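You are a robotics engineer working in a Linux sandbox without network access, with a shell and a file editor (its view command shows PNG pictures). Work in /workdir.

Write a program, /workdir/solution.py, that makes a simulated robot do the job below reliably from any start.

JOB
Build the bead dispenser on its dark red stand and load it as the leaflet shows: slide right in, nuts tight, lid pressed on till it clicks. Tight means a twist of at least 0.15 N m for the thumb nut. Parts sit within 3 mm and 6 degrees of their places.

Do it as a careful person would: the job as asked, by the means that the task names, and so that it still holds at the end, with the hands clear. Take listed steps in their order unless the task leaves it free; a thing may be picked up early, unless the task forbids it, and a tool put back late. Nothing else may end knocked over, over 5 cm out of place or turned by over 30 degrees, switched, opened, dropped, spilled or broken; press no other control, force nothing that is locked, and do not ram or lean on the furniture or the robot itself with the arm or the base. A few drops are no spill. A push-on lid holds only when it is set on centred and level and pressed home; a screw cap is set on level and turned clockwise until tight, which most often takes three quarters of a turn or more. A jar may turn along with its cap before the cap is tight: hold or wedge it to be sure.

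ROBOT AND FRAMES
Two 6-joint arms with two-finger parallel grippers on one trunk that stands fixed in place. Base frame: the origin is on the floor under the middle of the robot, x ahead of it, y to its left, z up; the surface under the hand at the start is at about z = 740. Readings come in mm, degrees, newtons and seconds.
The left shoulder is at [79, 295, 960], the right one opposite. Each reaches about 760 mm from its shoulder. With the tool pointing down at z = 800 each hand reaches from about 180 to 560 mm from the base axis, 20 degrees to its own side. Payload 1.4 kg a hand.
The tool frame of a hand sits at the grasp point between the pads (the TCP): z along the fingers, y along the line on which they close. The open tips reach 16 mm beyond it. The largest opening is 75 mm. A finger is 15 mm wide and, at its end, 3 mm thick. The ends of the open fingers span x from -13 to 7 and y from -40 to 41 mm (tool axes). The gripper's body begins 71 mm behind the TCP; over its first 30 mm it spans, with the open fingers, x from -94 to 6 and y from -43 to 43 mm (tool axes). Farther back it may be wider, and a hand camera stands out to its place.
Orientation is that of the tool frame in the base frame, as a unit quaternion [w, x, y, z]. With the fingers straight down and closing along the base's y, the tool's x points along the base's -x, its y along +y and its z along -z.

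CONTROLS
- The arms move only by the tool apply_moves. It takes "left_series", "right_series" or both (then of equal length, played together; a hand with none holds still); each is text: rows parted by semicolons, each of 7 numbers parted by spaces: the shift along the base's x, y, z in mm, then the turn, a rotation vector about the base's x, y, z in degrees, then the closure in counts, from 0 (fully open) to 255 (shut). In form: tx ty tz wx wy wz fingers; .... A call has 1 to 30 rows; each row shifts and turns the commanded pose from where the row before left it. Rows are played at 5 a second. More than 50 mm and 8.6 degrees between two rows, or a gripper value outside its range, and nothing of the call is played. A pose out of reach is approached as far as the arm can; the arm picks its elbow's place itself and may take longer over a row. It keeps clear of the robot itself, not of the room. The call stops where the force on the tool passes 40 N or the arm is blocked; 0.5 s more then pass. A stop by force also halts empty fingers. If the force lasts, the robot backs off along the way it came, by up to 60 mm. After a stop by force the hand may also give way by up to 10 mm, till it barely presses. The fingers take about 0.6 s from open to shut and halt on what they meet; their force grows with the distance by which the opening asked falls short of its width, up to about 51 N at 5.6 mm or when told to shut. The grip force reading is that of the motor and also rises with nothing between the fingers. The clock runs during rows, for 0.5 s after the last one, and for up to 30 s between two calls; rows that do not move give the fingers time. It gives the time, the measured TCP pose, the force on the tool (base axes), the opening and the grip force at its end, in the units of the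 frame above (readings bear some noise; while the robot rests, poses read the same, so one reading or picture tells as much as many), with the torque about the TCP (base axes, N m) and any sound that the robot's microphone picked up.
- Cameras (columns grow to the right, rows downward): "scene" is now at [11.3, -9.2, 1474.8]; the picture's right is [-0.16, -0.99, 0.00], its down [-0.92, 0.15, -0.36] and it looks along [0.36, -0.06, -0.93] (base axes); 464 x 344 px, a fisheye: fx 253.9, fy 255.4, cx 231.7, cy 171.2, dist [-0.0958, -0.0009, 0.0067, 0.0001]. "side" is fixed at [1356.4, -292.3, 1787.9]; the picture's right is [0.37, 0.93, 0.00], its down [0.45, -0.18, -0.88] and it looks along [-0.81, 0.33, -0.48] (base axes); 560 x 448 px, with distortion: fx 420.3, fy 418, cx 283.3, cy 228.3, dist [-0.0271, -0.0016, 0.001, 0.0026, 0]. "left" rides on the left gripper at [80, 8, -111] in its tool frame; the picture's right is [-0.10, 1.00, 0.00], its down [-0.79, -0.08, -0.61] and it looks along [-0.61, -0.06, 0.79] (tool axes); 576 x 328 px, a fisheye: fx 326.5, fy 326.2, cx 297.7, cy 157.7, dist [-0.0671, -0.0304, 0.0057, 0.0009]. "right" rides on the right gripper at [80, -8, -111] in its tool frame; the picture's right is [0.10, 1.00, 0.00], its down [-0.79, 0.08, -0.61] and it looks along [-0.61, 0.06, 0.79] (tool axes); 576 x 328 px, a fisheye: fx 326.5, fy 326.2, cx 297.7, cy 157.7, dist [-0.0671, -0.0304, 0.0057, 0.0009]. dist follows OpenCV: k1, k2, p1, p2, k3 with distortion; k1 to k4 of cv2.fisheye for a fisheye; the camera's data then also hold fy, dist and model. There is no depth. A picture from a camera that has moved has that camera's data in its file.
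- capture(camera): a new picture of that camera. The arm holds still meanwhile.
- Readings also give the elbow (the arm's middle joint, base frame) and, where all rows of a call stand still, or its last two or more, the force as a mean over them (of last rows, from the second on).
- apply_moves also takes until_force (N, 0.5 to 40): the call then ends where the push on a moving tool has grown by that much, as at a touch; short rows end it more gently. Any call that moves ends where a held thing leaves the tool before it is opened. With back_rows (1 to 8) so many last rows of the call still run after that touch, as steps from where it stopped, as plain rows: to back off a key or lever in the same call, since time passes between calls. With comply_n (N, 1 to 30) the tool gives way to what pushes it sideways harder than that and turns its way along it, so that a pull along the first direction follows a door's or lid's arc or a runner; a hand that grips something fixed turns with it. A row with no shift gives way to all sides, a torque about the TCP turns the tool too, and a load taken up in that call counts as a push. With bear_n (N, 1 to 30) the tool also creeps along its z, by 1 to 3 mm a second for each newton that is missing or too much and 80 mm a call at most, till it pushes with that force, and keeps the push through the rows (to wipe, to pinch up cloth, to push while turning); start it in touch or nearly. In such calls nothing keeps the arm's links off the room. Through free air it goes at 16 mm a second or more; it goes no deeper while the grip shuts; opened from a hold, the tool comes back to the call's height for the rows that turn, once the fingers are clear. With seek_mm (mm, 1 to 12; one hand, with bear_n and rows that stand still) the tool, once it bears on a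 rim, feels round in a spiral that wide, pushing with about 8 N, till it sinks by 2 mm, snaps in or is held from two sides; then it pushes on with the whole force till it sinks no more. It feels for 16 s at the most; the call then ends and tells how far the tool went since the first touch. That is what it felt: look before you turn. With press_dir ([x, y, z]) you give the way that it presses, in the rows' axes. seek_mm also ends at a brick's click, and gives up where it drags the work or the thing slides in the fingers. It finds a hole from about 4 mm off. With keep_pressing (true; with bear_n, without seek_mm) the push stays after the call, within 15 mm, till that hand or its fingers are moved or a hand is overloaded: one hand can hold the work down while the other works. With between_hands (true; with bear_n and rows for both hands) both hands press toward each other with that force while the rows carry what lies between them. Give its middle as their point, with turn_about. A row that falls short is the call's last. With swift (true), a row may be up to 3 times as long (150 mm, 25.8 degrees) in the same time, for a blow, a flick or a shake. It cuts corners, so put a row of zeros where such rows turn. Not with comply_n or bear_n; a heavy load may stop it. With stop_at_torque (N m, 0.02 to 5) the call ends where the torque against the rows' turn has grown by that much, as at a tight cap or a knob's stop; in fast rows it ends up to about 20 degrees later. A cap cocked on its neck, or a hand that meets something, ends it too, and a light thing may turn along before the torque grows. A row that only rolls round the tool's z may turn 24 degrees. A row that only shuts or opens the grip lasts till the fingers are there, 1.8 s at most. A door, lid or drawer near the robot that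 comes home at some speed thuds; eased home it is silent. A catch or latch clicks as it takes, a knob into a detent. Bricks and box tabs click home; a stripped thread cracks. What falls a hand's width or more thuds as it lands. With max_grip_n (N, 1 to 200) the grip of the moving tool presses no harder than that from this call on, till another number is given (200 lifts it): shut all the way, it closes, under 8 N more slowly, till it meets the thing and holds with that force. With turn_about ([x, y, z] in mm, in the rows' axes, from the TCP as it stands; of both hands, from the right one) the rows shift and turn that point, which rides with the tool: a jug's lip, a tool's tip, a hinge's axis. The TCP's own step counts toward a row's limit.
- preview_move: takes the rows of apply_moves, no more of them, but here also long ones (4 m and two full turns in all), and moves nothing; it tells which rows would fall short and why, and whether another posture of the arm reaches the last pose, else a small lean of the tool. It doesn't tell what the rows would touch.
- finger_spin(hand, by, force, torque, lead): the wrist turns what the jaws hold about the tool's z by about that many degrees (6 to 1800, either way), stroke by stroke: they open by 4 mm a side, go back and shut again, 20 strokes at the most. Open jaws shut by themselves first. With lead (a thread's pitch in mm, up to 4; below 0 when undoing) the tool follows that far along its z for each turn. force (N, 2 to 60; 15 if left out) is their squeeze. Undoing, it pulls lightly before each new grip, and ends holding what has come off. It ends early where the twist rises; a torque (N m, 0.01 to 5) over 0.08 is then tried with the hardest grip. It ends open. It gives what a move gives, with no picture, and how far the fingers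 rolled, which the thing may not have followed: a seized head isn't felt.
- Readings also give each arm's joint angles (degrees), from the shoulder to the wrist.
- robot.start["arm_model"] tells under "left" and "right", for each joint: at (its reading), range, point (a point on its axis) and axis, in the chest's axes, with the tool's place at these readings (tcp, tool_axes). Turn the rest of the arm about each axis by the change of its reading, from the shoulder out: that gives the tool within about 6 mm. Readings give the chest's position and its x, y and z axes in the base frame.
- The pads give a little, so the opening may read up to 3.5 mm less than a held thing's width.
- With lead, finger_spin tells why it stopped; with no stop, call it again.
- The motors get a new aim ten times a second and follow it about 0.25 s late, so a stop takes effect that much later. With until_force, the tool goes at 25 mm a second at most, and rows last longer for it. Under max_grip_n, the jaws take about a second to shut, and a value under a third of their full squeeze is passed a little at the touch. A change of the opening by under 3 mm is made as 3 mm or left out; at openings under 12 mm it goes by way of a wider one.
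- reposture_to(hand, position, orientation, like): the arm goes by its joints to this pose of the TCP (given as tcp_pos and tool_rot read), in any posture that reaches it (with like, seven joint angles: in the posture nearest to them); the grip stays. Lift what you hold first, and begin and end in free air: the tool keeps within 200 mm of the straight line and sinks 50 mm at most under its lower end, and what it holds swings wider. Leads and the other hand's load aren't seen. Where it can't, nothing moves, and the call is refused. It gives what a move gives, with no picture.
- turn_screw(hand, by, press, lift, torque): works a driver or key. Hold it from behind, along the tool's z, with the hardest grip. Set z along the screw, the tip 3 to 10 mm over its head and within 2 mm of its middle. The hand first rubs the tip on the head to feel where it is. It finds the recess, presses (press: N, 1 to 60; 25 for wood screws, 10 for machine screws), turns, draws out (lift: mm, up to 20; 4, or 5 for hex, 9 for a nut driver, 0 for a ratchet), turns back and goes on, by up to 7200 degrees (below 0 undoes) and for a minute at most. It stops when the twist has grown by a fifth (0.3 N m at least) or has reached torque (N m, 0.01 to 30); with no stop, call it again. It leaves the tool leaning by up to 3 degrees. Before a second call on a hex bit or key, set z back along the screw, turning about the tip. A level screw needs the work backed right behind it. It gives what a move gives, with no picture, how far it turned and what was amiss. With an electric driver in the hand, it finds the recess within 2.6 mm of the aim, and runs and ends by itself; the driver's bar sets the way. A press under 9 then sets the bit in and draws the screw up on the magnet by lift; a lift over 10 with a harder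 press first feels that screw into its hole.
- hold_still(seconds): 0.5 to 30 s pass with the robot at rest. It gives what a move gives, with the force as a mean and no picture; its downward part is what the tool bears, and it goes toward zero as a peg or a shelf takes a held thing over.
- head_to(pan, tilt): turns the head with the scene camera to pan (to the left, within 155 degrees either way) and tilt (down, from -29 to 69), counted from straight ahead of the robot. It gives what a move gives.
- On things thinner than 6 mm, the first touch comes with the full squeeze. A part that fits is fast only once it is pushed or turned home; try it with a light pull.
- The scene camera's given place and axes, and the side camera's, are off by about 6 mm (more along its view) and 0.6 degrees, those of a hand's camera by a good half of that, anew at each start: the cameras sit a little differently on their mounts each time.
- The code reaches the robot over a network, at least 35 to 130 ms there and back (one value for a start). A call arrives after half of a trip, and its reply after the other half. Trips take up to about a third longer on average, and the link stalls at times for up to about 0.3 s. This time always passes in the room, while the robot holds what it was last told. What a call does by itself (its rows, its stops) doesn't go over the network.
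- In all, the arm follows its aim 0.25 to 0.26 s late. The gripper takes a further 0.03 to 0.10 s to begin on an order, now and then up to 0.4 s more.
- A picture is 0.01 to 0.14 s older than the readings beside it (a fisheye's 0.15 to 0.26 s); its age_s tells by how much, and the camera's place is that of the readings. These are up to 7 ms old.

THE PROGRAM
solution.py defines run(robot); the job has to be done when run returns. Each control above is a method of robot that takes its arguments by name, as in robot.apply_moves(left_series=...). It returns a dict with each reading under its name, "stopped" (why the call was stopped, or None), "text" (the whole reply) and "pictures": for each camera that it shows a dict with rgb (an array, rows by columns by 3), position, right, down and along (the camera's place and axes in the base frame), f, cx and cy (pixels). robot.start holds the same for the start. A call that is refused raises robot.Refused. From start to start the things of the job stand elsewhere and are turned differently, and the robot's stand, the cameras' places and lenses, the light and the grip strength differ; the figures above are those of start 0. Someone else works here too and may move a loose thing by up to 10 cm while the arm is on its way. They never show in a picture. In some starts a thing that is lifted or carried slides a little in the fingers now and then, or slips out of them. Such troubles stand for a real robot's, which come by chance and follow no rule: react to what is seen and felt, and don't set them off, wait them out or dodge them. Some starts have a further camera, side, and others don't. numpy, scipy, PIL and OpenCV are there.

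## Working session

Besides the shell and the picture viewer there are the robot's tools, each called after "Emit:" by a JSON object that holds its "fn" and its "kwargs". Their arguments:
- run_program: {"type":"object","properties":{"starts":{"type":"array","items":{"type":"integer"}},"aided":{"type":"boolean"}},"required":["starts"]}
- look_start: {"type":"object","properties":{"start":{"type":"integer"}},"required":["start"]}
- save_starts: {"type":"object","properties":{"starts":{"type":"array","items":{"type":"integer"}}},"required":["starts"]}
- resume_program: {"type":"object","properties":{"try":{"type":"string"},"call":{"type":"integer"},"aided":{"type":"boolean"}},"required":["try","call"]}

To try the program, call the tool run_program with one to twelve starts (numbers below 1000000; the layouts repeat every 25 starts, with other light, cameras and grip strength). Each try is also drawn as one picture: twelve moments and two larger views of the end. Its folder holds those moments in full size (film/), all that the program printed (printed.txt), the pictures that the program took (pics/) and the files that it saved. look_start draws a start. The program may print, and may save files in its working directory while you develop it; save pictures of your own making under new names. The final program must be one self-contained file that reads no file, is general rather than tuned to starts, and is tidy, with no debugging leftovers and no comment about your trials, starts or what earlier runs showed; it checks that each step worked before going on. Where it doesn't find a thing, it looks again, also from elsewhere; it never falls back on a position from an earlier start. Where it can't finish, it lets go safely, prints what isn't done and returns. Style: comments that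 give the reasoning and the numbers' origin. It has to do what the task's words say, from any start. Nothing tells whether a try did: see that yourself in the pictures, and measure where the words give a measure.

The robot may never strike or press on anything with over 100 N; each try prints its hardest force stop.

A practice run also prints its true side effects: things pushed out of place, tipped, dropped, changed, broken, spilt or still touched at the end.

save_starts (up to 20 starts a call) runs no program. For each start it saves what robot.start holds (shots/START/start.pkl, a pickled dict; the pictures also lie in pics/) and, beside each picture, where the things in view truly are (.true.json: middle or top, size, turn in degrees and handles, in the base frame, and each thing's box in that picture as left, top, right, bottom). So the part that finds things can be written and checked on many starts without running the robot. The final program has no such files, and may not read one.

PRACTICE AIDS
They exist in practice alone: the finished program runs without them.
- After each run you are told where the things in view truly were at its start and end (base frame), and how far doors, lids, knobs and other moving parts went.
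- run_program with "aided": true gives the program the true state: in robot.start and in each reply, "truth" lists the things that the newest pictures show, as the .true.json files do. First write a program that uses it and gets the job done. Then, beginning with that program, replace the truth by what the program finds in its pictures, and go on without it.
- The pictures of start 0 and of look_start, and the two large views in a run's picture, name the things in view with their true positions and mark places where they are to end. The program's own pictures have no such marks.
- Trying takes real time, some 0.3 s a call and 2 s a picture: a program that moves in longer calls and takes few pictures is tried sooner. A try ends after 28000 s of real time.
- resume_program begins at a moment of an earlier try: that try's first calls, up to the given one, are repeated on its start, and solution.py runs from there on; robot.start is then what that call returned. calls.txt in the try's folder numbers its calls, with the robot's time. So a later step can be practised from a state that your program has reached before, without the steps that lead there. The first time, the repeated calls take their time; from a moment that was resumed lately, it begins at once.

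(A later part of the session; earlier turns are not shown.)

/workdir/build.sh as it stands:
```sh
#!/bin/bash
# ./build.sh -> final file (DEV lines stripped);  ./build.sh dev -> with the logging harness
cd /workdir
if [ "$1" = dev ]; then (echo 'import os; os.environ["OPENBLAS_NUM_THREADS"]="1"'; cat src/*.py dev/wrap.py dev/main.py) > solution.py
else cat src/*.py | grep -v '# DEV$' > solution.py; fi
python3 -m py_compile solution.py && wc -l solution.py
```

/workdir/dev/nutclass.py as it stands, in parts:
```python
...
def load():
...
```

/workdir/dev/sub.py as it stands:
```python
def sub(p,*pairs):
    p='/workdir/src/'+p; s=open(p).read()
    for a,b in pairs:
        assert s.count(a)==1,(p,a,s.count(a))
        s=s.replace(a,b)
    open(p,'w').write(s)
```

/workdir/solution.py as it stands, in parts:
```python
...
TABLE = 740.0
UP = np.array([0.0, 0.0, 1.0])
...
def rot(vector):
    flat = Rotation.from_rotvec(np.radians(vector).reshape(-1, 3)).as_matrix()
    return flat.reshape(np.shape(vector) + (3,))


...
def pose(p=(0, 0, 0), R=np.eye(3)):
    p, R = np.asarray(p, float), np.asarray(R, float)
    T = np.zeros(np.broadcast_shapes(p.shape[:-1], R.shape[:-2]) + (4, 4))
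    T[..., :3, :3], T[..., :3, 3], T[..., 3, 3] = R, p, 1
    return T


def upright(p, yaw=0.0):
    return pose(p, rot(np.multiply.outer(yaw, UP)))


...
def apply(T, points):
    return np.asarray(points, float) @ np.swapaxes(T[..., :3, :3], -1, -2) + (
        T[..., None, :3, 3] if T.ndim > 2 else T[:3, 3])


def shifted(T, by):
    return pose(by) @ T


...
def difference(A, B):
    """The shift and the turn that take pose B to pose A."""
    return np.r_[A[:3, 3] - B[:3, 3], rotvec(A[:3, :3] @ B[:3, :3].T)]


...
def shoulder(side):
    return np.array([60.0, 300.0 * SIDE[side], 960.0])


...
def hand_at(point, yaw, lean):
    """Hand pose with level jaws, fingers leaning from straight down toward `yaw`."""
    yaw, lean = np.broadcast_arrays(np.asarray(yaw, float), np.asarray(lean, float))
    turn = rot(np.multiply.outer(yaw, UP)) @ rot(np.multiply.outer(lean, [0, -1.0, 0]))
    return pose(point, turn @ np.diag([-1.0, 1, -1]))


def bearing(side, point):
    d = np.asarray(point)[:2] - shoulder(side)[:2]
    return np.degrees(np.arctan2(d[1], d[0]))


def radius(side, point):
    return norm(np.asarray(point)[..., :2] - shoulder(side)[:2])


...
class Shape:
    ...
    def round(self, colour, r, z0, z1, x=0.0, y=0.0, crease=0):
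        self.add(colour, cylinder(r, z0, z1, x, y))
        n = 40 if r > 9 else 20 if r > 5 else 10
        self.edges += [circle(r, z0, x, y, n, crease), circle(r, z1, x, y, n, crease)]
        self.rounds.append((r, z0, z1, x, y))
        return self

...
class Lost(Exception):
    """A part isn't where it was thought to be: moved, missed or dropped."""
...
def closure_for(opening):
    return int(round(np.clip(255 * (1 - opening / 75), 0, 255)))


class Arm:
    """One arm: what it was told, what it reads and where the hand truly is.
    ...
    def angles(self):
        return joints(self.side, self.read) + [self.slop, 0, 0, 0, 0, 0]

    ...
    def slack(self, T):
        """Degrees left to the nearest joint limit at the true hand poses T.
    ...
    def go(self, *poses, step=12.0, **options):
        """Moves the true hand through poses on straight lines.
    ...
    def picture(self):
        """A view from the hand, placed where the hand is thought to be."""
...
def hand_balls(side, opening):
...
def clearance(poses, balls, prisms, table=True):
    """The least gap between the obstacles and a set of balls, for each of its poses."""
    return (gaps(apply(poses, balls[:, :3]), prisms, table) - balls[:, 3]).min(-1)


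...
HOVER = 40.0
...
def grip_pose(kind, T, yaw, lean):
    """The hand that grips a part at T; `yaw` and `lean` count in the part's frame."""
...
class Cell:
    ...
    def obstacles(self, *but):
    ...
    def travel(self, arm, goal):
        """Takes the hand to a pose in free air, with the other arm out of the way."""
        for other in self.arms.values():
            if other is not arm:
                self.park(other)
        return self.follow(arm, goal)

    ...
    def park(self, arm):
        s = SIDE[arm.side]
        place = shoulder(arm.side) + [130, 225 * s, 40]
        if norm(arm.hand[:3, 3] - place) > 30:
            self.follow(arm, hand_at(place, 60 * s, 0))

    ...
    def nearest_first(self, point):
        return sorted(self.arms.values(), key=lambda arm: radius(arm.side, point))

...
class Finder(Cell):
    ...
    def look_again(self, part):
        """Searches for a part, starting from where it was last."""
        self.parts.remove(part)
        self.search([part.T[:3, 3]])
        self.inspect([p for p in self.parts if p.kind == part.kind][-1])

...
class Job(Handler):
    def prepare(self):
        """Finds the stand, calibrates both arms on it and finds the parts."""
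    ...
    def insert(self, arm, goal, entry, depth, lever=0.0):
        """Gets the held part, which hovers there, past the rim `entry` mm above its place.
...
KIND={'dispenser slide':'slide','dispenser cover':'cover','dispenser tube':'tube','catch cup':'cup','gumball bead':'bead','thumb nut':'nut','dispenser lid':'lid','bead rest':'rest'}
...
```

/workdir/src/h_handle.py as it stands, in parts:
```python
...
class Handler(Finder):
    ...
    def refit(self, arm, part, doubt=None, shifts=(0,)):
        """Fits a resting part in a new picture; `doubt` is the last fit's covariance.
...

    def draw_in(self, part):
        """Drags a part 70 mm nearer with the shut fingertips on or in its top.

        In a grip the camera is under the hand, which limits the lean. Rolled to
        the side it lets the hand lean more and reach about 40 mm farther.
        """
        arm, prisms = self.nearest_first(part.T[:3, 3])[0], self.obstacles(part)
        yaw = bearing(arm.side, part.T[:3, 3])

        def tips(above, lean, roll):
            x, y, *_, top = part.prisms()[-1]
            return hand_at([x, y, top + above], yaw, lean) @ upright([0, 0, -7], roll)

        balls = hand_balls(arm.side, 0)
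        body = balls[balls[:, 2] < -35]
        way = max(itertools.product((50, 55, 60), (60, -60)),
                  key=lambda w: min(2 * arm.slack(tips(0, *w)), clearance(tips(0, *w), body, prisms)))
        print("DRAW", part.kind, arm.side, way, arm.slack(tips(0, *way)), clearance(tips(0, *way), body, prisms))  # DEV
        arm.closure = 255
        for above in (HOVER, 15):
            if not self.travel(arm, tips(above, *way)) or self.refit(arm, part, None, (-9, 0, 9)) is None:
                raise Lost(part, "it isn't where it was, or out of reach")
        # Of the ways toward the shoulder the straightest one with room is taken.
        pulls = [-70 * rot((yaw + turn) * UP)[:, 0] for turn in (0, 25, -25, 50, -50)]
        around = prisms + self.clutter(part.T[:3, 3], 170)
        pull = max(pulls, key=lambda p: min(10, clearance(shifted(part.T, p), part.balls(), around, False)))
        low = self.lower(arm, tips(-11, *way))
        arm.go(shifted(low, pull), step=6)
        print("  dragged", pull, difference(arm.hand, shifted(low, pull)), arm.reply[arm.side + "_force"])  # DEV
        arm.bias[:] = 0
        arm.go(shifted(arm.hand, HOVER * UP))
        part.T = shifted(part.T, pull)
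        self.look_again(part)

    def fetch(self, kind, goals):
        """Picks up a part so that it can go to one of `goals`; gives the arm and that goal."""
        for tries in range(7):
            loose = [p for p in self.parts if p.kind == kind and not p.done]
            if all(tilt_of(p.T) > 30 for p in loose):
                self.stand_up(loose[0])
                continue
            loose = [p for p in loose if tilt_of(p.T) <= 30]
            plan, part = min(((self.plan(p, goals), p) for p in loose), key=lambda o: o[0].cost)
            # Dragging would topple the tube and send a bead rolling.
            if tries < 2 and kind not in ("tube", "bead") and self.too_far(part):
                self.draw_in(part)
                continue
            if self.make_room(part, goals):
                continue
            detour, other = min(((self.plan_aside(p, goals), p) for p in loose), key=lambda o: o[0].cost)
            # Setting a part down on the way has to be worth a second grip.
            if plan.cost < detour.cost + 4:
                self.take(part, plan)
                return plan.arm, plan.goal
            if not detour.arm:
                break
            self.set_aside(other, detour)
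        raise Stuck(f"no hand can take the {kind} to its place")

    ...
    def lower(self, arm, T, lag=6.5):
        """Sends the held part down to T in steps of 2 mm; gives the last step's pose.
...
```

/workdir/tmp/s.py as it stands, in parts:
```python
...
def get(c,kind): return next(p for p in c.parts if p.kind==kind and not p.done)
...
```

```bash
cd /workdir; cat > /tmp/e.py <<'EOF'
from sub import sub
s=open('/workdir/src/h_handle.py').read()
a=s.index('    def draw_in(self, part):'); b=s.index('    def fetch(self')
new='''    def draw_in(self, part):
        """Drags a part 50 mm nearer, with the shut fingers laid over the far edge of its top.

        In a grip the camera is under the hand, which limits the lean. Rolled to the side
        it lets the hand lean more and reach 45 mm farther. Tells whether there was room.
        """
        arm, prisms = self.nearest_first(part.T[:3, 3])[0], self.obstacles(part)
        yaw, balls = bearing(arm.side, part.T[:3, 3]), hand_balls(arm.side, 0)

        def hook(above, lean, roll):
            """The hand with its fingertips' lowest corner 8 mm beyond that edge, and `above` it."""
            x, y, *_, r, top = part.prisms()[-1]
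            tip = hand_at(apply(upright([x, y, top], yaw), [r + 8, 0, above]), yaw, lean)
            return tip @ upright([0, 0, 0], roll) @ pose([-6.6, 2.6 * np.sign(roll), -5.5])

        def room(way):
            T = hook(-5, *way)
            ends = np.array([T, shifted(T, pull)])
            return min(3 * arm.slack(T), clearance(ends, balls[balls[:, 2] < -35], prisms).min())

        pull = -50 * rot(yaw * UP)[:, 0]
        # The steeper the fingers, the better they catch: less lean and less roll are preferred.
        way = max(itertools.product((50, 54, 58, 62), (35, -35, 45, -45, 60, -60)),
                  key=lambda w: min(room(w), 8) - (w[0] + abs(w[1]) / 6) / 4)
        print("DRAW", part.kind, arm.side, way, room(way), arm.slack(hook(-5, *way)))  # DEV
        if room(way) < 3 or clearance(shifted(part.T, pull), part.balls(), prisms, table=False) < 3:
            return False
        arm.closure = 255
        for above in (HOVER, 15):
            if not self.travel(arm, hook(above, *way)) or self.refit(arm, part, None, (-9, 0, 9)) is None:
                raise Lost(part, "it isn't where it was, or out of reach")
        low = self.lower(arm, hook(-9, *way), lag=4)
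        arm.go(shifted(low, pull), step=5)
        print("  dragged", pull, difference(arm.hand, shifted(low, pull)), arm.reply[arm.side + "_force"])  # DEV
        arm.bias[:] = 0
        arm.go(shifted(arm.hand, HOVER * UP))
        part.T = shifted(part.T, pull)
        self.look_again(part)
        return True

'''
open('/workdir/src/h_handle.py','w').write(s[:a]+new+s[b:])
EOF
cd dev; PYTHONPATH=. python3 /tmp/e.py; cd ..; ./build.sh dev; cat > /tmp/t.py <<'EOF'
import sys,pickle; sys.path.insert(0,'/workdir')
import solution as S, numpy as np, itertools
from solution import *
class R: pass
r=R(); r.start=pickle.load(open('/workdir/shots/24/start.pkl','rb'))
arm=Arm(r,'right'); balls=hand_balls('right',0)
for px in (735,750):
  P=np.array([px,-90,TABLE]); yaw=bearing('right',P); print(radius('right',P))
  for lean in (50,54,58,62):
    row=[]
    for roll in (25,-25,35,-35,45,-45,60,-60):
        tip=hand_at(apply(upright([*P[:2],TABLE+13],yaw),[29,0,-5]),yaw,lean)
        T=tip@upright([0,0,0],roll)@pose([-6.6,2.6*np.sign(roll),-5.5])
        pts=apply(T,balls[:,:3]); 
        row.append((roll,round(float(arm.slack(T)),1),round(float(clearance(T,balls[balls[:,2]<-35],[])),1)))
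    print(lean,row)
EOF
ls shots | head -40; python3 /tmp/t.py
```

```text
2399 solution.py
0
1
10
11
12
13
14
15
16
17
18
19
2
3
4
5
6
7
8
9Traceback (most recent call last):
  File "/tmp/t.py", line 5, in <module>
    r=R(); r.start=pickle.load(open('/workdir/shots/24/start.pkl','rb'))
                               ~~~~^^^^^^^^^^^^^^^^^^^^^^^^^^^^^^^^^^^^
FileNotFoundError: [Errno 2] No such file or directory: '/workdir/shots/24/start.pkl'
```

```bash
cd /workdir; sed -i 's#shots/24#shots/19#' /tmp/t.py; python3 /tmp/t.py
```

```text
706.9123000768907
50 [(25, -3.4, 13.8), (-25, -3.4, 19.0), (35, -3.4, 18.3), (-35, -3.4, 25.3), (45, -3.4, 24.3), (-45, -3.4, 33.0), (60, -3.4, 32.4), (-60, -3.4, 32.4)]
54 [(25, -3.4, 3.7), (-25, -3.4, 9.1), (35, -3.4, 8.4), (-35, -3.4, 15.8), (45, -3.4, 14.7), (-45, -3.4, 23.9), (60, -3.4, 26.8), (-60, -3.4, 29.3)]
58 [(25, -3.4, -6.6), (-25, -3.4, -0.8), (35, -3.4, -1.6), (-35, -3.4, 6.2), (45, -3.4, 5.0), (-45, -3.4, 14.6), (60, -3.4, 17.7), (-60, -3.4, 26.0)]
62 [(25, -3.4, -16.8), (-25, -3.4, -10.9), (35, -1.4, -11.7), (-35, -1.4, -3.6), (45, 0.2, -4.7), (-45, 0.2, 5.2), (60, 2.1, 8.5), (-60, 2.1, 20.7)]
721.2489168102785
50 [(25, -3.4, 13.8), (-25, -3.4, 19.0), (35, -3.4, 18.3), (-35, -3.4, 25.3), (45, -3.4, 24.3), (-45, -3.4, 33.0), (60, -3.4, 32.4), (-60, -3.4, 32.4)]
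54 [(25, -3.4, 3.7), (-25, -3.4, 9.1), (35, -3.4, 8.4), (-35, -3.4, 15.8), (45, -3.4, 14.7), (-45, -3.4, 23.9), (60, -3.4, 26.8), (-60, -3.4, 29.3)]
58 [(25, -3.4, -6.6), (-25, -3.4, -0.8), (35, -3.4, -1.6), (-35, -3.4, 6.2), (45, -3.4, 5.0), (-45, -3.4, 14.6), (60, -3.4, 17.7), (-60, -3.4, 26.0)]
62 [(25, -3.4, -16.8), (-25, -3.4, -10.9), (35, -3.4, -11.7), (-35, -3.4, -3.6), (45, -3.4, -4.7), (-45, -3.4, 5.2), (60, -3.4, 8.5), (-60, -3.4, 20.7)]
```

```bash
cd /workdir; ls runs/041_start24 runs/039_start49; sed -n 56,62p runs/041_start24/calls.txt | cut -c1-300; grep -h "off \[" runs/039_start24/out.txt runs/039_start49/out.txt runs/040_start24/out.txt; grep -h "cand lid" runs/039_start49/out.txt | head -3; grep -i "lid" runs/039_start49/*.txt | grep -v cand | head -8 | cut -c1-300; sed -n 100,153p src/a_geom.py
```

```text
runs/039_start49:
calls.txt
film
film.png
log.pkl
out.txt
pics
printed.txt
solution.py

runs/041_start24:
calls.txt
film
film.png
log.pkl
out.txt
pics
printed.txt
solution.py
56 134.4 s apply_moves
57 135.2 s apply_moves
58 135.9 s apply_moves
59 140.1 s apply_moves
60 141.4 s apply_moves
61 147.6 s apply_moves
62 148.7 s capture
left mount [-1.11  1.27 -7.86  0.02 -0.13 -0.08] off [ 0.51  0.12  0.08  1.38  1.28 -1.89 12.23  1.69  0.34] #10
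right mount [0.35 3.73 2.53 0.01 0.04 0.08] off [-0.89  0.59  0.35  3.39  1.37 -0.86 14.65  6.42 -0.52] #17
left mount [-2.3   0.35 -0.04  0.06  0.05 -0.23] off [  0.47   0.14   0.1    1.7    1.26  -1.52   8.58 -10.37   0.36] #10
right mount [-1.63  1.69 -3.39  0.04 -0.03 -0.04] off [-1.22  0.56  0.4   3.29  1.45 -1.39  7.45 -2.97 -1.09] #17
left mount [-1.11  1.25 -7.89  0.01 -0.12 -0.08] off [ 0.84  0.1   0.09  1.4   1.34 -1.68 12.22  3.39  0.19] #10
right mount [0.34 3.71 2.53 0.02 0.04 0.06] off [-1.    0.53  0.38  3.46  1.39 -0.86 13.56  7.49 -0.78] #17
  cand lid [(np.float64(0.72), array([ 727., -105.,  739.]), 0)] #38
  cand lid [(np.float64(0.77), array([ 726., -103.,  739.]), 0)] #46
  cand lid [(np.float64(0.78), array([741., -97., 740.]), 0), (np.float64(0.48), array([ 736., -100.,  740.]), 0)] #61
runs/039_start49/out.txt:TAKE lid right 42.6 50 75 [ 726.89 -104.94  739.04] #38
runs/039_start49/out.txt:Lost lid: it isn't where it was #42
runs/039_start49/out.txt:TAKE lid right 45.4 50 75 [ 726.15 -103.29  739.14] #46
runs/039_start49/out.txt:Lost lid: the hand can't get down to it #53


# ---------------------------------------------------------------- kinematics
# Link sizes and joint ranges are those of robot.start["arm_model"], turned to
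# all-zero readings. The "hand frame" has the tool's axes, but its origin is
# the pinch point, 8 mm beyond the TCP: the parts are only 13 to 20 mm high,
# and so they are held half way between the TCP and the fingertips.

SIDE = {"left": 1, "right": -1}
PINCH = pose([0, 0, 8.0])
JOINT_LOW = np.array([-148.0, -88, 2, -88, 2, -118])
JOINT_HIGH = np.array([173.0, 118, 175, 88, 178, 118])
UPPER_ARM, FOREARM, WRIST_LINK = 264.0, np.hypot(60, 245), 74.0
WRIST_IN_HAND = np.array([-44.0, 0, -174.3])


def shoulder(side):
    return np.array([60.0, 300.0 * SIDE[side], 960.0])


def forward(side, q):
    """The hand frame at joint angles q."""
    s = SIDE[side]
    points = shoulder(side) + [[0, 0, 0], [20, 0, 0], [20, 0, 264], [-40, 0, 509],
                               [-40, 0, 583], [-40, 0, 583]]
    axes = np.array([[0, 0, -s], [0, 1, 0], [0, 1, 0], [0, 1, 0], [-s, 0, 0], [0, 1, 0]])
    T = np.eye(4)
    for point, R in zip(points, rot(axes * np.asarray(q)[:, None])):
        T = T @ pose(point - R @ point, R)
    R = np.array([[1.0, 0, 0], [0, 0, -s], [0, s, 0]])
    return T @ pose(points[5] - R @ WRIST_IN_HAND, R)


def joints(side, T, least_bend=0.0):
    """Joint angles for one or many hand poses; out of reach the elbow keeps `least_bend`."""
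    x, z = T[..., :3, 0], T[..., :3, 2]
    wrist = T[..., :3, 3] + T[..., :3, :3] @ WRIST_IN_HAND - shoulder(side)
    azimuth = np.arctan2(wrist[..., 1], wrist[..., 0])
    out = np.stack([np.cos(azimuth), np.sin(azimuth), 0 * azimuth], -1)
    pitch = np.arctan2((z * out).sum(-1), z[..., 2]) % (2 * np.pi)
    sideways = np.arcsin(np.clip((z * np.cross(UP, out)).sum(-1), -1, 1))
    r = norm(wrist[..., :2]) - 20 - WRIST_LINK * np.sin(pitch)
    h = wrist[..., 2] - WRIST_LINK * np.cos(pitch)
    c = (r * r + h * h - UPPER_ARM ** 2 - FOREARM ** 2) / (2 * UPPER_ARM * FOREARM)
    bend = np.arccos(np.clip(c, -1, np.cos(np.radians(least_bend))))
    q2 = np.arctan2(r, h) - np.arctan2(FOREARM * np.sin(bend), UPPER_ARM + FOREARM * np.cos(bend))
    q3 = bend + np.arctan2(60, 245)
    x0 = out * np.cos(pitch)[..., None] - UP * np.sin(pitch)[..., None]
    roll = np.arctan2((x * np.cross(z, x0)).sum(-1), (x * x0).sum(-1))
    s = SIDE[side]
    return np.degrees(np.stack([-s * azimuth, q2, q3, pitch - q2 - q3,
                                np.pi / 2 + s * sideways, -s * roll], -1))
```

```bash
cd /workdir; cat dev/wrap.py | head -80; cat dev/main.py | head -80
```

```text
# ---- dev harness
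import pickle, os, time, traceback
np.set_printoptions(precision=2,suppress=True,linewidth=170)
class Logged:
    def __init__(s,robot,replay=None):
        s._r=robot; s.Refused=robot.Refused; s.start=robot.start; s.log=[('start',{},s._pack(robot.start))]; s.truth=robot.start.get('truth')
    def _pack(s,r):
        r=dict(r)
        if 'pictures' in r:
            r['pictures']={k:dict(p,rgb=cv2.imencode('.png',p['rgb'])[1].tobytes()) for k,p in r['pictures'].items()}
        return r
    def __getattr__(s,name):
        def call(**kw):
            try: r=getattr(s._r,name)(**kw)
            except s.Refused as e:
                s.log.append((name,kw,('refused',str(e)))); print('REFUSED',name,e); raise
            s.log.append((name,kw,s._pack(r)))
            if 'truth' in r: s.truth=r['truth']
            return r
        return call
    def note(s,k,v): s.log.append(('note',k,v))
    def save(s): pickle.dump(s.log,open('log.pkl','wb'))

KIND={'dispenser slide':'slide','dispenser cover':'cover','dispenser tube':'tube','catch cup':'cup','gumball bead':'bead','thumb nut':'nut','dispenser lid':'lid','bead rest':'rest'}
HH={'nut':7,'tube':41,'lid':6.5,'cup':9.3,'cover':10.4,'slide':18.5,'bead':9.7}
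def _true_error(c,part):
    """believed minus true in the stand frame (needs the stand's true place from tmp/true_stands.json), then true tilt"""
    R=c.robot
    if not R.truth: return ''
    import json
    TS=json.load(open('/workdir/tmp/true_stands.json'))
    t=min(TS,key=lambda t:norm(np.subtract(t[:2],c.stand[:2,3])))
    if norm(np.subtract(t[:2],c.stand[:2,3]))>22: return ''
    S=upright([*t[:2],TABLE],t[2]); P=apply(inv(c.stand)@part.T,[0,0,HH[part.kind]])
    L=[(P-apply(inv(S),t['centre']),t['tilt']) for t in R.truth if KIND.get(t['name'])==part.kind]
    if not L: return ''
    e,tilt=min(L,key=lambda e:norm(e[0])); return f'TRUE {e.round(1)} tilt {tilt}'
Handler.true_error=_true_error
_run=run
def run(robot):
    import contextlib,sys
    cv2.setNumThreads(1)
    if type(robot).__name__!='Fake':
        import resource; resource.setrlimit(resource.RLIMIT_DATA,(1500<<20,1500<<20))
    if type(robot).__name__!='Fake' and robot.start['clock']>0:
        pics={k:robot.capture(camera=k)['pictures'][k] for k in SIDE}
        class P:
            def __getattr__(s,n,r=robot): return getattr(r,n)
        start=dict(robot.hold_still(seconds=.5),pictures=pics); robot=P(); robot.start=start
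    R=Logged(robot)
    import builtins
    globals()['print']=lambda *a,**k: builtins.print(*a,f'#{len(R.log)-1}',**k)
    with open('out.txt','w',buffering=1) as f, contextlib.redirect_stdout(sys.stdout if type(robot).__name__=='Fake' else f):
        try: _run(R)
        except Exception: traceback.print_exc(file=sys.stdout)
        print('cpu',time.process_time())
    R.save()
```

```bash
cd /workdir; cat > /tmp/t.py <<'EOF'
import sys,pickle; sys.path.insert(0,'/workdir')
import solution as S, numpy as np, itertools
from solution import *
class R: pass
r=R(); r.start=pickle.load(open('/workdir/shots/19/start.pkl','rb'))
arm=Arm(r,'right')
def maxr(f,op):
    balls=hand_balls('right',op)
    for rr in np.arange(780,600,-1.):
        P=shoulder('right')*[1,1,0]+rr*rot(17*UP)[:,0]+TABLE*UP
        T=f(P,17)
        if arm.slack(T)>1: return rr,round(float(clearance(T,balls[balls[:,2]<-35],[])),1)
print('grip50',maxr(lambda P,y:grip_pose('lid',pose(P),y,50),55))
def corner(dx,h,lean,roll,y=None):
    return lambda P,yaw: hand_at(apply(upright(P,yaw),[dx,0,h]),yaw,lean)@upright([0,0,0],roll)@pose([-6.6,2.6*np.sign(roll) if y is None else y,-5.5])
for lean in (50,53,55,57):
  print('stretch',lean,[maxr(corner(dx,h,lean,0),55) for dx,h in((0,2),(-3,5),(-6,6))])
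for lean in (50,53,55,57,59):
  print('top',lean,[maxr(corner(-8,13,lean,roll),0) for roll in (0,-10,-18,-30)])
for lean in (58,62,66,70):
  print('hook',lean,[maxr(corner(24,11,lean,roll),0) for roll in (-35,-45,-60,-75)])
EOF
python3 /tmp/t.py
```

```text
grip50 (np.float64(694.0), 4.7)
stretch 50 [(np.float64(694.0), 4.1), (np.float64(697.0), 7.1), (np.float64(700.0), 8.1)]
stretch 53 [(np.float64(704.0), -3.7), (np.float64(707.0), -0.7), (np.float64(710.0), 0.3)]
stretch 55 [(np.float64(710.0), -8.9), (np.float64(713.0), -5.9), (np.float64(716.0), -4.9)]
stretch 57 [(np.float64(716.0), -14.1), (np.float64(719.0), -11.1), (np.float64(723.0), -10.1)]
top 50 [(np.float64(702.0), 15.1), (np.float64(702.0), 17.4), (np.float64(703.0), 20.4), (np.float64(705.0), 27.0)]
top 53 [(np.float64(712.0), 7.3), (np.float64(713.0), 9.7), (np.float64(713.0), 12.9), (np.float64(715.0), 19.7)]
top 55 [(np.float64(719.0), 2.1), (np.float64(719.0), 4.6), (np.float64(720.0), 7.9), (np.float64(721.0), 14.8)]
top 57 [(np.float64(725.0), -3.1), (np.float64(725.0), -0.6), (np.float64(726.0), 2.8), (np.float64(727.0), 9.9)]
top 59 [(np.float64(731.0), -8.3), (np.float64(731.0), -5.7), (np.float64(731.0), -2.3), (np.float64(733.0), 5.0)]
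hook 58 [(np.float64(699.0), 9.2), (np.float64(701.0), 17.6), (np.float64(705.0), 29.0), (np.float64(710.0), 25.5)]
hook 62 [(np.float64(709.0), -0.6), (np.float64(711.0), 8.2), (np.float64(714.0), 23.7), (np.float64(717.0), 18.8)]
hook 66 [(np.float64(718.0), -10.4), (np.float64(719.0), -1.2), (np.float64(721.0), 14.8), (np.float64(724.0), 12.1)]
hook 70 [(np.float64(725.0), -20.1), (np.float64(726.0), -10.8), (np.float64(727.0), 5.7), (np.float64(728.0), 5.2)]
```

```bash
cd /workdir; cat > dev/farlid2.py <<'EOF'

def _farlid(robot):
    job=Job(robot); job.prepare()
    def tru(kind):
        robot.capture(camera='scene'); r=robot.hold_still(seconds=.5)
        return [(t['centre'],t['tilt']) for t in r['truth'] if KIND.get(t['name'])==kind]
    part=[p for p in job.parts if p.kind=='lid'][0]
    arm=job.nearest_first(part.T[:3,3])[0]
    print('START',tru('lid'))
    for name,op,dx,lean,roll,y,lag in (('B1',0,-6,55,0,0,6.5),('B2',30,-6,57,-18,15,6.5),('B3',14,-6,55,0,0,4),('hook',0,26,62,-45,-2.6,4),('hook2',0,26,58,-35,-2.6,4)):
        yaw=bearing(arm.side,part.T[:3,3])
        def hook(above):
            tip=hand_at(apply(upright([*part.T[:2,3],TABLE+13],yaw),[dx,0,above]),yaw,lean)
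            return tip@upright([0,0,0],roll)@pose([-6.6,y,-5.5])
        arm.closure=closure_for(op)
        print('STEP',name,radius(arm.side,part.T[:3,3]),arm.slack(hook(0)),arm.slack(hook(HOVER)))
        for above in (HOVER,15):
            ok=job.travel(arm,hook(above)); f=job.refit(arm,part,None,(-9,0,9)); print(ok,f is not None)
        low=job.lower(arm,hook(-9),lag=lag)
        print('joints',arm.angles()); arm.picture()
        pull=-25*rot(yaw*UP)[:,0]
        arm.go(shifted(low,pull),step=5)
        print('dragged',difference(arm.hand,shifted(low,pull)),arm.reply[arm.side+'_force']); arm.picture()
        arm.bias[:]=0
        arm.go(shifted(arm.hand,HOVER*UP))
        job.look_again(part)
        job.park(arm)
        print('AFTER',name,tru('lid'))
_run=_farlid
EOF
./build.sh dev; cat dev/farlid2.py >> solution.py
```

```text
2399 solution.py
```

Emit:
{"fn": "run_program", "kwargs": {"starts": [24,49], "aided": true}}

```text
start 24: the program ran to its end; ended at 187 s after 93 calls; force stops 0; side effects: none; picture: runs/042_start24/film.png
truly, at the start (base frame, mm): dispenser slide middle [286.0, 190.0, 759.0], turned 77.0 degrees; dispenser cover middle [360.0, 413.0, 750.0], turned 151.0 degrees; dispenser tube middle [466.0, -64.0, 781.0], turned 10.0 degrees; catch cup middle [650.0, 232.0, 749.0], turned 76.0 degrees; gumball bead middle [590.0, 42.0, 762.0], turned 134.0 degrees; gumball bead middle [569.0, -29.0, 750.0], turned 56.0 degrees; gumball bead middle [704.0, -53.0, 750.0], turned -42.0 degrees; thumb nut middle [409.0, 296.0, 747.0], turned -132.0 degrees; thumb nut middle [550.0, 291.0, 747.0], turned -171.0 degrees; dispenser lid middle [735.0, -90.0, 746.0], turned 53.0 degrees; finished sample tray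 middle [540.0, 526.0, 782.0], turned 135.0 degrees; bead rest middle [606.0, 23.0, 747.0], turned -46.0 degrees
truly, at the end (base frame, mm): dispenser slide middle [286.0, 190.0, 759.0], turned 77.0 degrees; dispenser cover middle [360.0, 413.0, 750.0], turned 151.0 degrees; dispenser tube middle [466.0, -64.0, 781.0], turned 10.0 degrees; catch cup middle [650.0, 232.0, 749.0], turned 76.0 degrees; gumball bead middle [590.0, 42.0, 762.0], turned 134.0 degrees; gumball bead middle [569.0, -29.0, 750.0], turned 56.0 degrees; gumball bead middle [704.0, -53.0, 750.0], turned -42.0 degrees; thumb nut middle [409.0, 296.0, 747.0], turned -132.0 degrees; thumb nut middle [550.0, 291.0, 747.0], turned -171.0 degrees; dispenser lid middle [735.0, -90.0, 746.0], turned 53.0 degrees; capsule cup middle [817.0, -67.0, 754.0], turned -45.0 degrees; bead rest middle [606.0, 23.0, 747.0], turned -46.0 degrees; capsule cup middle [837.0, -151.0, 754.0], turned -45.0 degrees; capsule cup middle [894.0, -95.0, 754.0], turned -45.0 degrees; puffy flower charm middle [940.0, -170.0, 746.0], turned -15.0 degrees; puffy heart charm middle [993.0, -209.0, 746.0], turned -40.0 degrees

start 49: the program ran to its end; ended at 175 s after 90 calls; force stops 0; side effects: none; picture: runs/042_start49/film.png
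truly, at the start (base frame, mm): dispenser slide middle [285.0, 190.0, 759.0], turned 77.0 degrees; dispenser cover middle [360.0, 414.0, 750.0], turned 151.0 degrees; dispenser tube middle [466.0, -64.0, 781.0], turned 10.0 degrees; catch cup middle [650.0, 232.0, 749.0], turned 76.0 degrees; gumball bead middle [590.0, 42.0, 762.0], turned 134.0 degrees; gumball bead middle [569.0, -29.0, 750.0], turned 56.0 degrees; thumb nut middle [409.0, 296.0, 747.0], turned -132.0 degrees; thumb nut middle [550.0, 291.0, 747.0], turned -171.0 degrees; dispenser lid middle [735.0, -90.0, 746.0], turned 53.0 degrees; finished sample tray middle [540.0, 526.0, 782.0], turned 135.0 degrees; bead rest middle [606.0, 23.0, 747.0], turned -46.0 degrees
truly, at the end (base frame, mm): dispenser slide middle [285.0, 190.0, 759.0], turned 77.0 degrees; dispenser cover middle [360.0, 414.0, 750.0], turned 151.0 degrees; dispenser tube middle [466.0, -64.0, 781.0], turned 10.0 degrees; catch cup middle [650.0, 232.0, 749.0], turned 76.0 degrees; gumball bead middle [590.0, 42.0, 762.0], turned 134.0 degrees; gumball bead middle [569.0, -29.0, 750.0], turned 56.0 degrees; gumball bead middle [703.0, -52.0, 750.0], turned -42.0 degrees; thumb nut middle [409.0, 296.0, 747.0], turned -132.0 degrees; thumb nut middle [550.0, 291.0, 747.0], turned -171.0 degrees; dispenser lid middle [735.0, -90.0, 746.0], turned 53.0 degrees; capsule cup middle [817.0, -67.0, 754.0], turned -45.0 degrees; bead rest middle [606.0, 23.0, 747.0], turned -46.0 degrees; capsule cup middle [837.0, -150.0, 754.0], turned -45.0 degrees; capsule cup middle [895.0, -95.0, 754.0], turned -45.0 degrees; dispenser leaflet middle [806.0, 285.0, 873.0], turned -45.0 degrees; finished sample tray middle [540.0, 526.0,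 782.0], turned 135.0 degrees
```

```bash
cd /workdir; for s in 24 49; do sed -n '/START/,$p' runs/042_start$s/out.txt | grep -v "low [12][0-9]\." | cut -c1-170; done
```

```text
START [([735.0, -90.0, 746.0], 0)] #41
STEP B1 707.4486773228805 9.166358910648162 9.152604966048635 #41
  refit 0.85 0.85 53 [ 2.19 -6.93 -2.6  -0.25 -0.02  0.  ] #45
True True #45
  refit 0.91 0.91 69 [-0.44 -0.21 -0.5  -0.24 -0.34  0.  ] #47
True True #47
     low 9.3 [-0.22 -0.35 -0.57 -0.28  0.    0.06] [-5.2, -1.2, 2.8] #55
     low 7.4 [ 0.92  0.21  0.76  0.04 -0.05 -0.03] [-11.0, -2.6, 3.0] #56
     low 5.6 [ 1.52  0.29  1.29  0.1  -0.46 -0.03] [4.4, 2.0, 0.9] #57
     low 3.7 [ 2.9   0.82  2.69  0.34 -1.36  0.01] [8.0, 2.9, -0.1] #58
     low 1.9 [ 1.59  0.2   4.69  0.27 -0.85  0.03] [7.6, 2.8, 0.1] #59
     low 0.0 [-0.32  0.22  5.71  0.13 -0.3   0.08] [-9.3, -2.2, 3.7] #60
joints [17.11 73.15 52.44 -5.22 87.66  0.2 ] #60
dragged [-4.96 -1.49 -3.17 -0.34  1.44  0.04] [6.5, 2.6, -2.3] #62
  cand lid [(np.float64(0.71), array([732., -93., 739.]), 0)] #68
AFTER B1 [([735.0, -90.0, 746.0], 0)] #71
STEP B2 707.0535589930292 11.132348937966471 11.322061832027847 #71
  refit 0.89 0.89 20 [ 0.86  0.32  0.49 -0.01 -0.   -0.  ] #74
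True True #74
  refit 0.93 0.93 37 [-1.66 -0.69  0.08 -0.06 -0.08  0.  ] #76
True True #76
     low 9.3 [ 0.38 -0.16  0.14 -0.06 -0.13  0.15] [-0.3, 1.0, 1.8] #84
     low 7.4 [-0.22  0.02 -0.17 -0.07 -0.11 -0.13] [-7.8, -3.8, 2.7] #85
     low 5.6 [-0.01  0.05  1.19 -0.04 -0.2  -0.13] [-4.7, -2.4, 2.7] #86
     low 3.7 [ 1.76  0.34  2.5   0.11 -0.6  -0.14] [-1.8, -1.1, 0.5] #87
     low 1.9 [ 1.97  0.71  4.26  0.06 -0.66 -0.03] [-8.4, -2.7, 3.1] #88
     low 0.0 [ 2.67  0.81  6.08  0.23 -1.15 -0.06] [5.4, 2.1, 1.5] #89
joints [ 20.32  72.28  57.98 -12.7   91.07 -15.78] #89
dragged [ 0.2   0.5   2.81 -0.07 -0.41  0.02] [5.3, 2.1, -1.9] #91
Traceback (most recent call last):
  File "solution.py", line 2396, in run
    try: _run(R)
         ~~~~^^^
  File "solution.py", line 2425, in _farlid
    job.look_again(part)
    ~~~~~~~~~~~~~~^^^^^^
  File "solution.py", line 1478, in look_again
    self.parts.remove(part)
    ~~~~~~~~~~~~~~~~~^^^^^^
ValueError: list.remove(x): x not in list
cpu 16.147178104 #93
START [([735.0, -90.0, 746.0], 0)] #40
STEP B1 697.2659525551344 9.678189290438112 9.659054125759068 #40
  refit 0.88 0.88 53 [ 4.64 -6.51 -1.7  -0.22 -0.08  0.  ] #42
True True #42
  refit 0.91 0.91 70 [-0.34  0.73 -0.49 -0.3  -0.21  0.  ] #44
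True True #44
     low 9.7 [-1.58 -0.73 -1.14 -0.07  0.24 -0.11] [5.7, 1.3, -0.4] #52
     low 7.8 [ 0.21  0.23  1.25  0.04 -0.16  0.03] [-6.7, -2.3, 1.3] #53
     low 5.8 [ 0.44  0.12  0.1   0.02 -0.01  0.05] [-3.5, -0.4, 1.4] #54
     low 3.9 [ 0.92 -0.07  1.23  0.11 -0.25 -0.04] [-10.0, -1.9, 3.8] #55
     low 1.9 [ 3.14  0.8   4.19  0.35 -1.31 -0.02] [6.8, 1.7, 0.3] #56
     low 0.0 [ 3.62  1.01  6.01  0.49 -1.55  0.05] [6.7, 2.0, -0.1] #57
joints [17.26 73.78 51.96 -6.58 88.51  1.24] #57
dragged [-4.21 -1.49 -2.08 -0.32  0.88 -0.06] [4.4, 1.7, -3.5] #59
  cand lid [(np.float64(0.76), array([ 725., -104.,  739.]), 0)] #65
AFTER B1 [([735.0, -90.0, 746.0], 0)] #68
STEP B2 699.8119856222625 10.922830943299637 11.108796920784245 #68
  refit 0.92 0.92 25 [ 1.83  0.59  0.6  -0.05  0.01 -0.  ] #71
True True #71
  refit 0.94 0.94 34 [-2.29  0.25  0.64 -0.01 -0.09  0.  ] #73
True True #73
     low 9.9 [-0.29  0.39 -0.09 -0.04  0.09  0.06] [-6.5, -2.0, 2.1] #81
     low 7.9 [-0.18  0.04 -0.8  -0.17  0.15  0.02] [-6.5, -2.4, 2.7] #82
     low 5.9 [ 0.62  0.9   0.64  0.17 -0.14  0.05] [-3.9, -1.7, 2.8] #83
     low 4.0 [ 1.5   0.63  2.89  0.33 -0.39 -0.07] [3.2, 1.3, 1.2] #84
     low 2.0 [ 1.91  0.79  4.46  0.34 -0.63  0.07] [2.0, 0.0, 1.1] #85
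     low 0.0 [ 2.42  1.42  6.02  0.31 -0.78  0.15] [3.3, 0.7, 1.2] #86
joints [ 20.58  72.8   56.48 -11.28  91.68 -14.72] #86
dragged [-0.35 -0.81  2.34  0.19 -0.53  0.16] [7.0, 2.0, -2.0] #88
Traceback (most recent call last):
  File "solution.py", line 2396, in run
    try: _run(R)
         ~~~~^^^
  File "solution.py", line 2425, in _farlid
    job.look_again(part)
    ~~~~~~~~~~~~~~^^^^^^
  File "solution.py", line 1478, in look_again
    self.parts.remove(part)
    ~~~~~~~~~~~~~~~~~^^^^^^
ValueError: list.remove(x): x not in list
cpu 16.126425435 #90
```

```bash
cd /workdir; ls runs/042_start24/pics | tail -12; python3 - <<'EOF'
from PIL import Image
import glob
fs=[f for f in sorted(glob.glob('/workdir/runs/042_start24/pics/*right.png'))]
print(fs[-12:])
import pickle,cv2,numpy as np
L=pickle.load(open('/workdir/runs/042_start24/log.pkl','rb'))
ims=[]
for i in (47,61,63,76,90,92):
    for k in range(i,i+2):
        if k<len(L) and L[k][0]=='capture' and 'right' in L[k][2]['pictures']:
            im=cv2.imdecode(np.frombuffer(L[k][2]['pictures']['right']['rgb'],np.uint8),1)[:,:,::-1]
            im=np.ascontiguousarray(im); cv2.putText(im,str(k),(5,20),0,.7,(255,255,255),2); ims.append(im); break
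print(len(ims))
while len(ims)%2: ims.append(ims[0]*0)
cv2.imwrite('/workdir/tmp/m.png',np.vstack([np.hstack(ims[i:i+2]) for i in range(0,len(ims),2)]))
EOF
```

```text
085_right.json
085_right.png
088_scene.json
088_scene.png
093_right.json
093_right.png
095_right.json
095_right.png
110_right.json
110_right.png
112_right.json
112_right.png
['/workdir/runs/042_start24/pics/034_right.png', '/workdir/runs/042_start24/pics/042_right.png', '/workdir/runs/042_start24/pics/059_right.png', '/workdir/runs/042_start24/pics/061_right.png', '/workdir/runs/042_start24/pics/077_right.png', '/workdir/runs/042_start24/pics/079_right.png', '/workdir/runs/042_start24/pics/083_right.png', '/workdir/runs/042_start24/pics/085_right.png', '/workdir/runs/042_start24/pics/093_right.png', '/workdir/runs/042_start24/pics/095_right.png', '/workdir/runs/042_start24/pics/110_right.png', '/workdir/runs/042_start24/pics/112_right.png']
6
```

View /workdir/tmp/m.png

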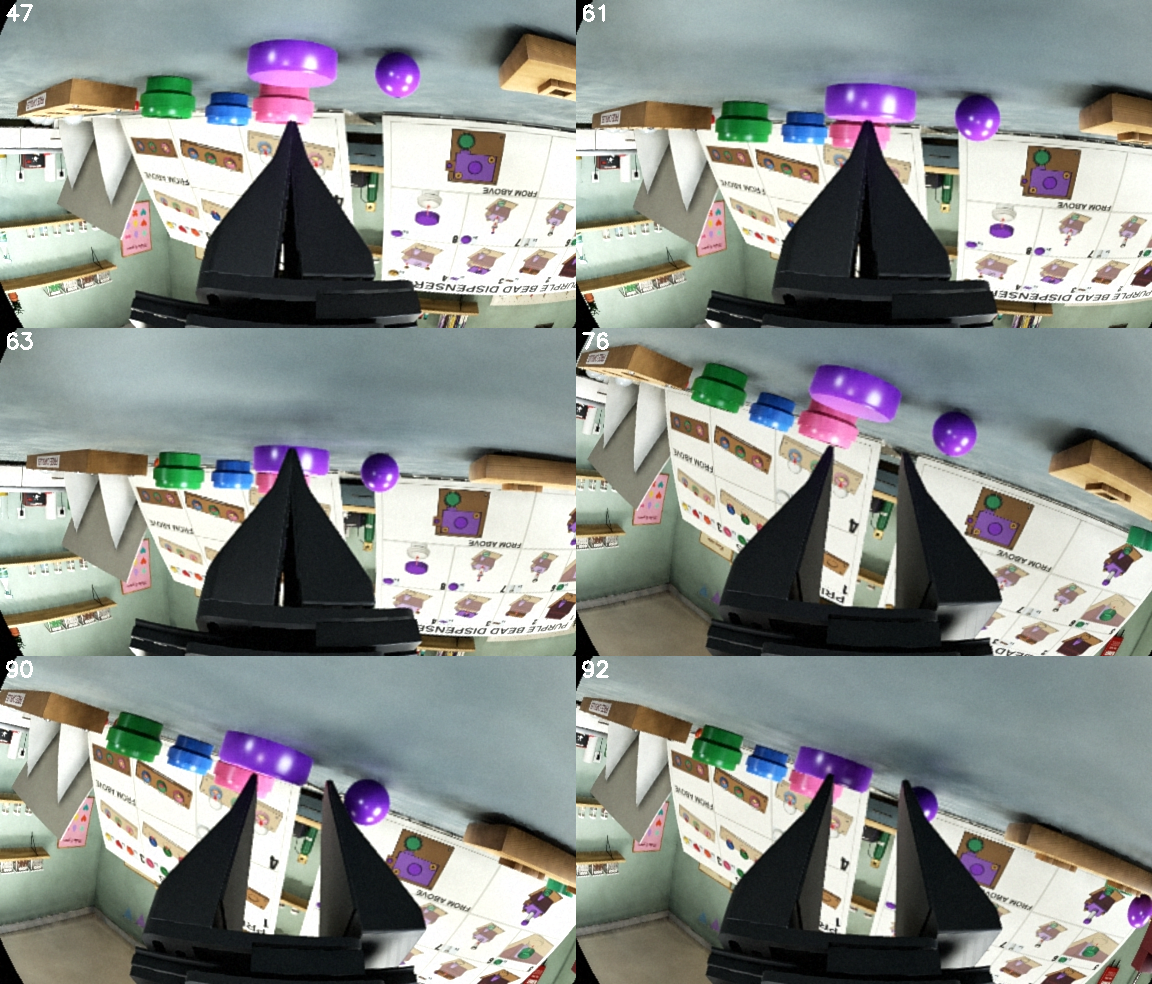

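```bash
cd /workdir; cat > dev/farlid2.py <<'EOF'

def _farlid(robot):
    job=Job(robot); job.prepare()
    def tru(kind):
        robot.capture(camera='scene'); r=robot.hold_still(seconds=.5)
        return [(t['centre'],t['tilt']) for t in r['truth'] if KIND.get(t['name'])==kind]
    lid=lambda:[p for p in job.parts if p.kind=='lid'][0]
    arm=job.nearest_first(lid().T[:3,3])[0]
    print('START',tru('lid'))
    arm.closure=255
    for lean in (45,52,56,60,66):
        def hook(above):
            return hand_at([680,-250,TABLE+above],5,lean)@pose([-6.6,0,-5.5])
        print('STEP lean',lean,arm.slack(hook(0)))
        job.travel(arm,hook(70)); arm.go(hook(max(14,(lean-50)*2.6+14)))
        job.lower(arm,hook(-12),lag=6); arm.picture(); arm.bias[:]=0
        arm.go(shifted(arm.hand,60*UP))
    for name,op,dx,lean,roll,y,lag in (('hook',0,26,62,-45,-2.6,4),('hook2',0,26,58,-35,-2.6,4),('hook3',0,26,68,-60,-2.6,4)):
        part=lid()
        yaw=bearing(arm.side,part.T[:3,3])
        def hook(above):
            tip=hand_at(apply(upright([*part.T[:2,3],TABLE+13],yaw),[dx,0,above]),yaw,lean)
            return tip@upright([0,0,0],roll)@pose([-6.6,y,-5.5])
        arm.closure=closure_for(op)
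        print('STEP',name,radius(arm.side,part.T[:3,3]),arm.slack(hook(0)),arm.slack(hook(HOVER)))
        for above in (HOVER,15):
            ok=job.travel(arm,hook(above)); f=job.refit(arm,part,None,(-9,0,9)); print(ok,f is not None)
        low=job.lower(arm,hook(-10),lag=lag)
        print('joints',arm.angles()); arm.picture()
        pull=-25*rot(yaw*UP)[:,0]
        arm.go(shifted(low,pull),step=5)
        print('dragged',difference(arm.hand,shifted(low,pull)),arm.reply[arm.side+'_force']); arm.picture()
        arm.bias[:]=0
        arm.go(shifted(arm.hand,HOVER*UP))
        job.look_again(part)
        job.park(arm)
        print('AFTER',name,tru('lid'))
_run=_farlid
EOF
./build.sh dev; cat dev/farlid2.py >> solution.py
```

```text
2399 solution.py
```

Emit:
{"fn": "run_program", "kwargs": {"starts": [24,49], "aided": true}}

```text
start 24: the program ran to its end; ended at 344 s after 242 calls; force stops 0; side effects: none; picture: runs/043_start24/film.png
truly, at the start (base frame, mm): dispenser slide middle [286.0, 190.0, 759.0], turned 77.0 degrees; dispenser cover middle [360.0, 413.0, 750.0], turned 151.0 degrees; dispenser tube middle [466.0, -64.0, 781.0], turned 10.0 degrees; catch cup middle [650.0, 232.0, 749.0], turned 76.0 degrees; gumball bead middle [590.0, 42.0, 762.0], turned 134.0 degrees; gumball bead middle [569.0, -29.0, 750.0], turned 56.0 degrees; gumball bead middle [704.0, -53.0, 750.0], turned -42.0 degrees; thumb nut middle [409.0, 296.0, 747.0], turned -132.0 degrees; thumb nut middle [550.0, 291.0, 747.0], turned -171.0 degrees; dispenser lid middle [735.0, -90.0, 746.0], turned 53.0 degrees; finished sample tray middle [540.0, 526.0, 782.0], turned 135.0 degrees; bead rest middle [606.0, 23.0, 747.0], turned -46.0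 degrees
truly, at the end (base frame, mm): dispenser slide middle [286.0, 190.0, 759.0], turned 77.0 degrees; dispenser cover middle [360.0, 413.0, 750.0], turned 151.0 degrees; dispenser tube middle [466.0, -64.0, 781.0], turned 10.0 degrees; catch cup middle [650.0, 232.0, 749.0], turned 76.0 degrees; gumball bead middle [590.0, 42.0, 762.0], turned 134.0 degrees; gumball bead middle [569.0, -29.0, 750.0], turned 56.0 degrees; gumball bead middle [704.0, -53.0, 750.0], turned -42.0 degrees; thumb nut middle [409.0, 296.0, 747.0], turned -132.0 degrees; thumb nut middle [550.0, 291.0, 747.0], turned -171.0 degrees; dispenser lid middle [680.0, -111.0, 746.0], turned 51.0 degrees; finished sample tray middle [540.0, 526.0, 782.0], turned 135.0 degrees

start 49: the program ran to its end; ended at 350 s after 248 calls; force stops 0; side effects: none; picture: runs/043_start49/film.png
truly, at the start (base frame, mm): dispenser slide middle [285.0, 190.0, 759.0], turned 77.0 degrees; dispenser cover middle [360.0, 414.0, 750.0], turned 151.0 degrees; dispenser tube middle [466.0, -64.0, 781.0], turned 10.0 degrees; catch cup middle [650.0, 232.0, 749.0], turned 76.0 degrees; gumball bead middle [590.0, 42.0, 762.0], turned 134.0 degrees; gumball bead middle [569.0, -29.0, 750.0], turned 56.0 degrees; thumb nut middle [409.0, 296.0, 747.0], turned -132.0 degrees; thumb nut middle [550.0, 291.0, 747.0], turned -171.0 degrees; dispenser lid middle [735.0, -90.0, 746.0], turned 53.0 degrees; finished sample tray middle [540.0, 526.0, 782.0], turned 135.0 degrees; bead rest middle [606.0, 23.0, 747.0], turned -46.0 degrees
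truly, at the end (base frame, mm): dispenser slide middle [285.0, 190.0, 759.0], turned 77.0 degrees; dispenser cover middle [360.0, 414.0, 750.0], turned 151.0 degrees; dispenser tube middle [466.0, -64.0, 781.0], turned 10.0 degrees; catch cup middle [650.0, 232.0, 749.0], turned 76.0 degrees; gumball bead middle [704.0, -53.0, 750.0], turned -42.0 degrees; thumb nut middle [409.0, 296.0, 747.0], turned -132.0 degrees; thumb nut middle [550.0, 291.0, 747.0], turned -171.0 degrees; dispenser lid middle [676.0, -112.0, 746.0], turned 50.0 degrees; finished sample tray middle [540.0, 526.0, 782.0], turned 135.0 degrees
```

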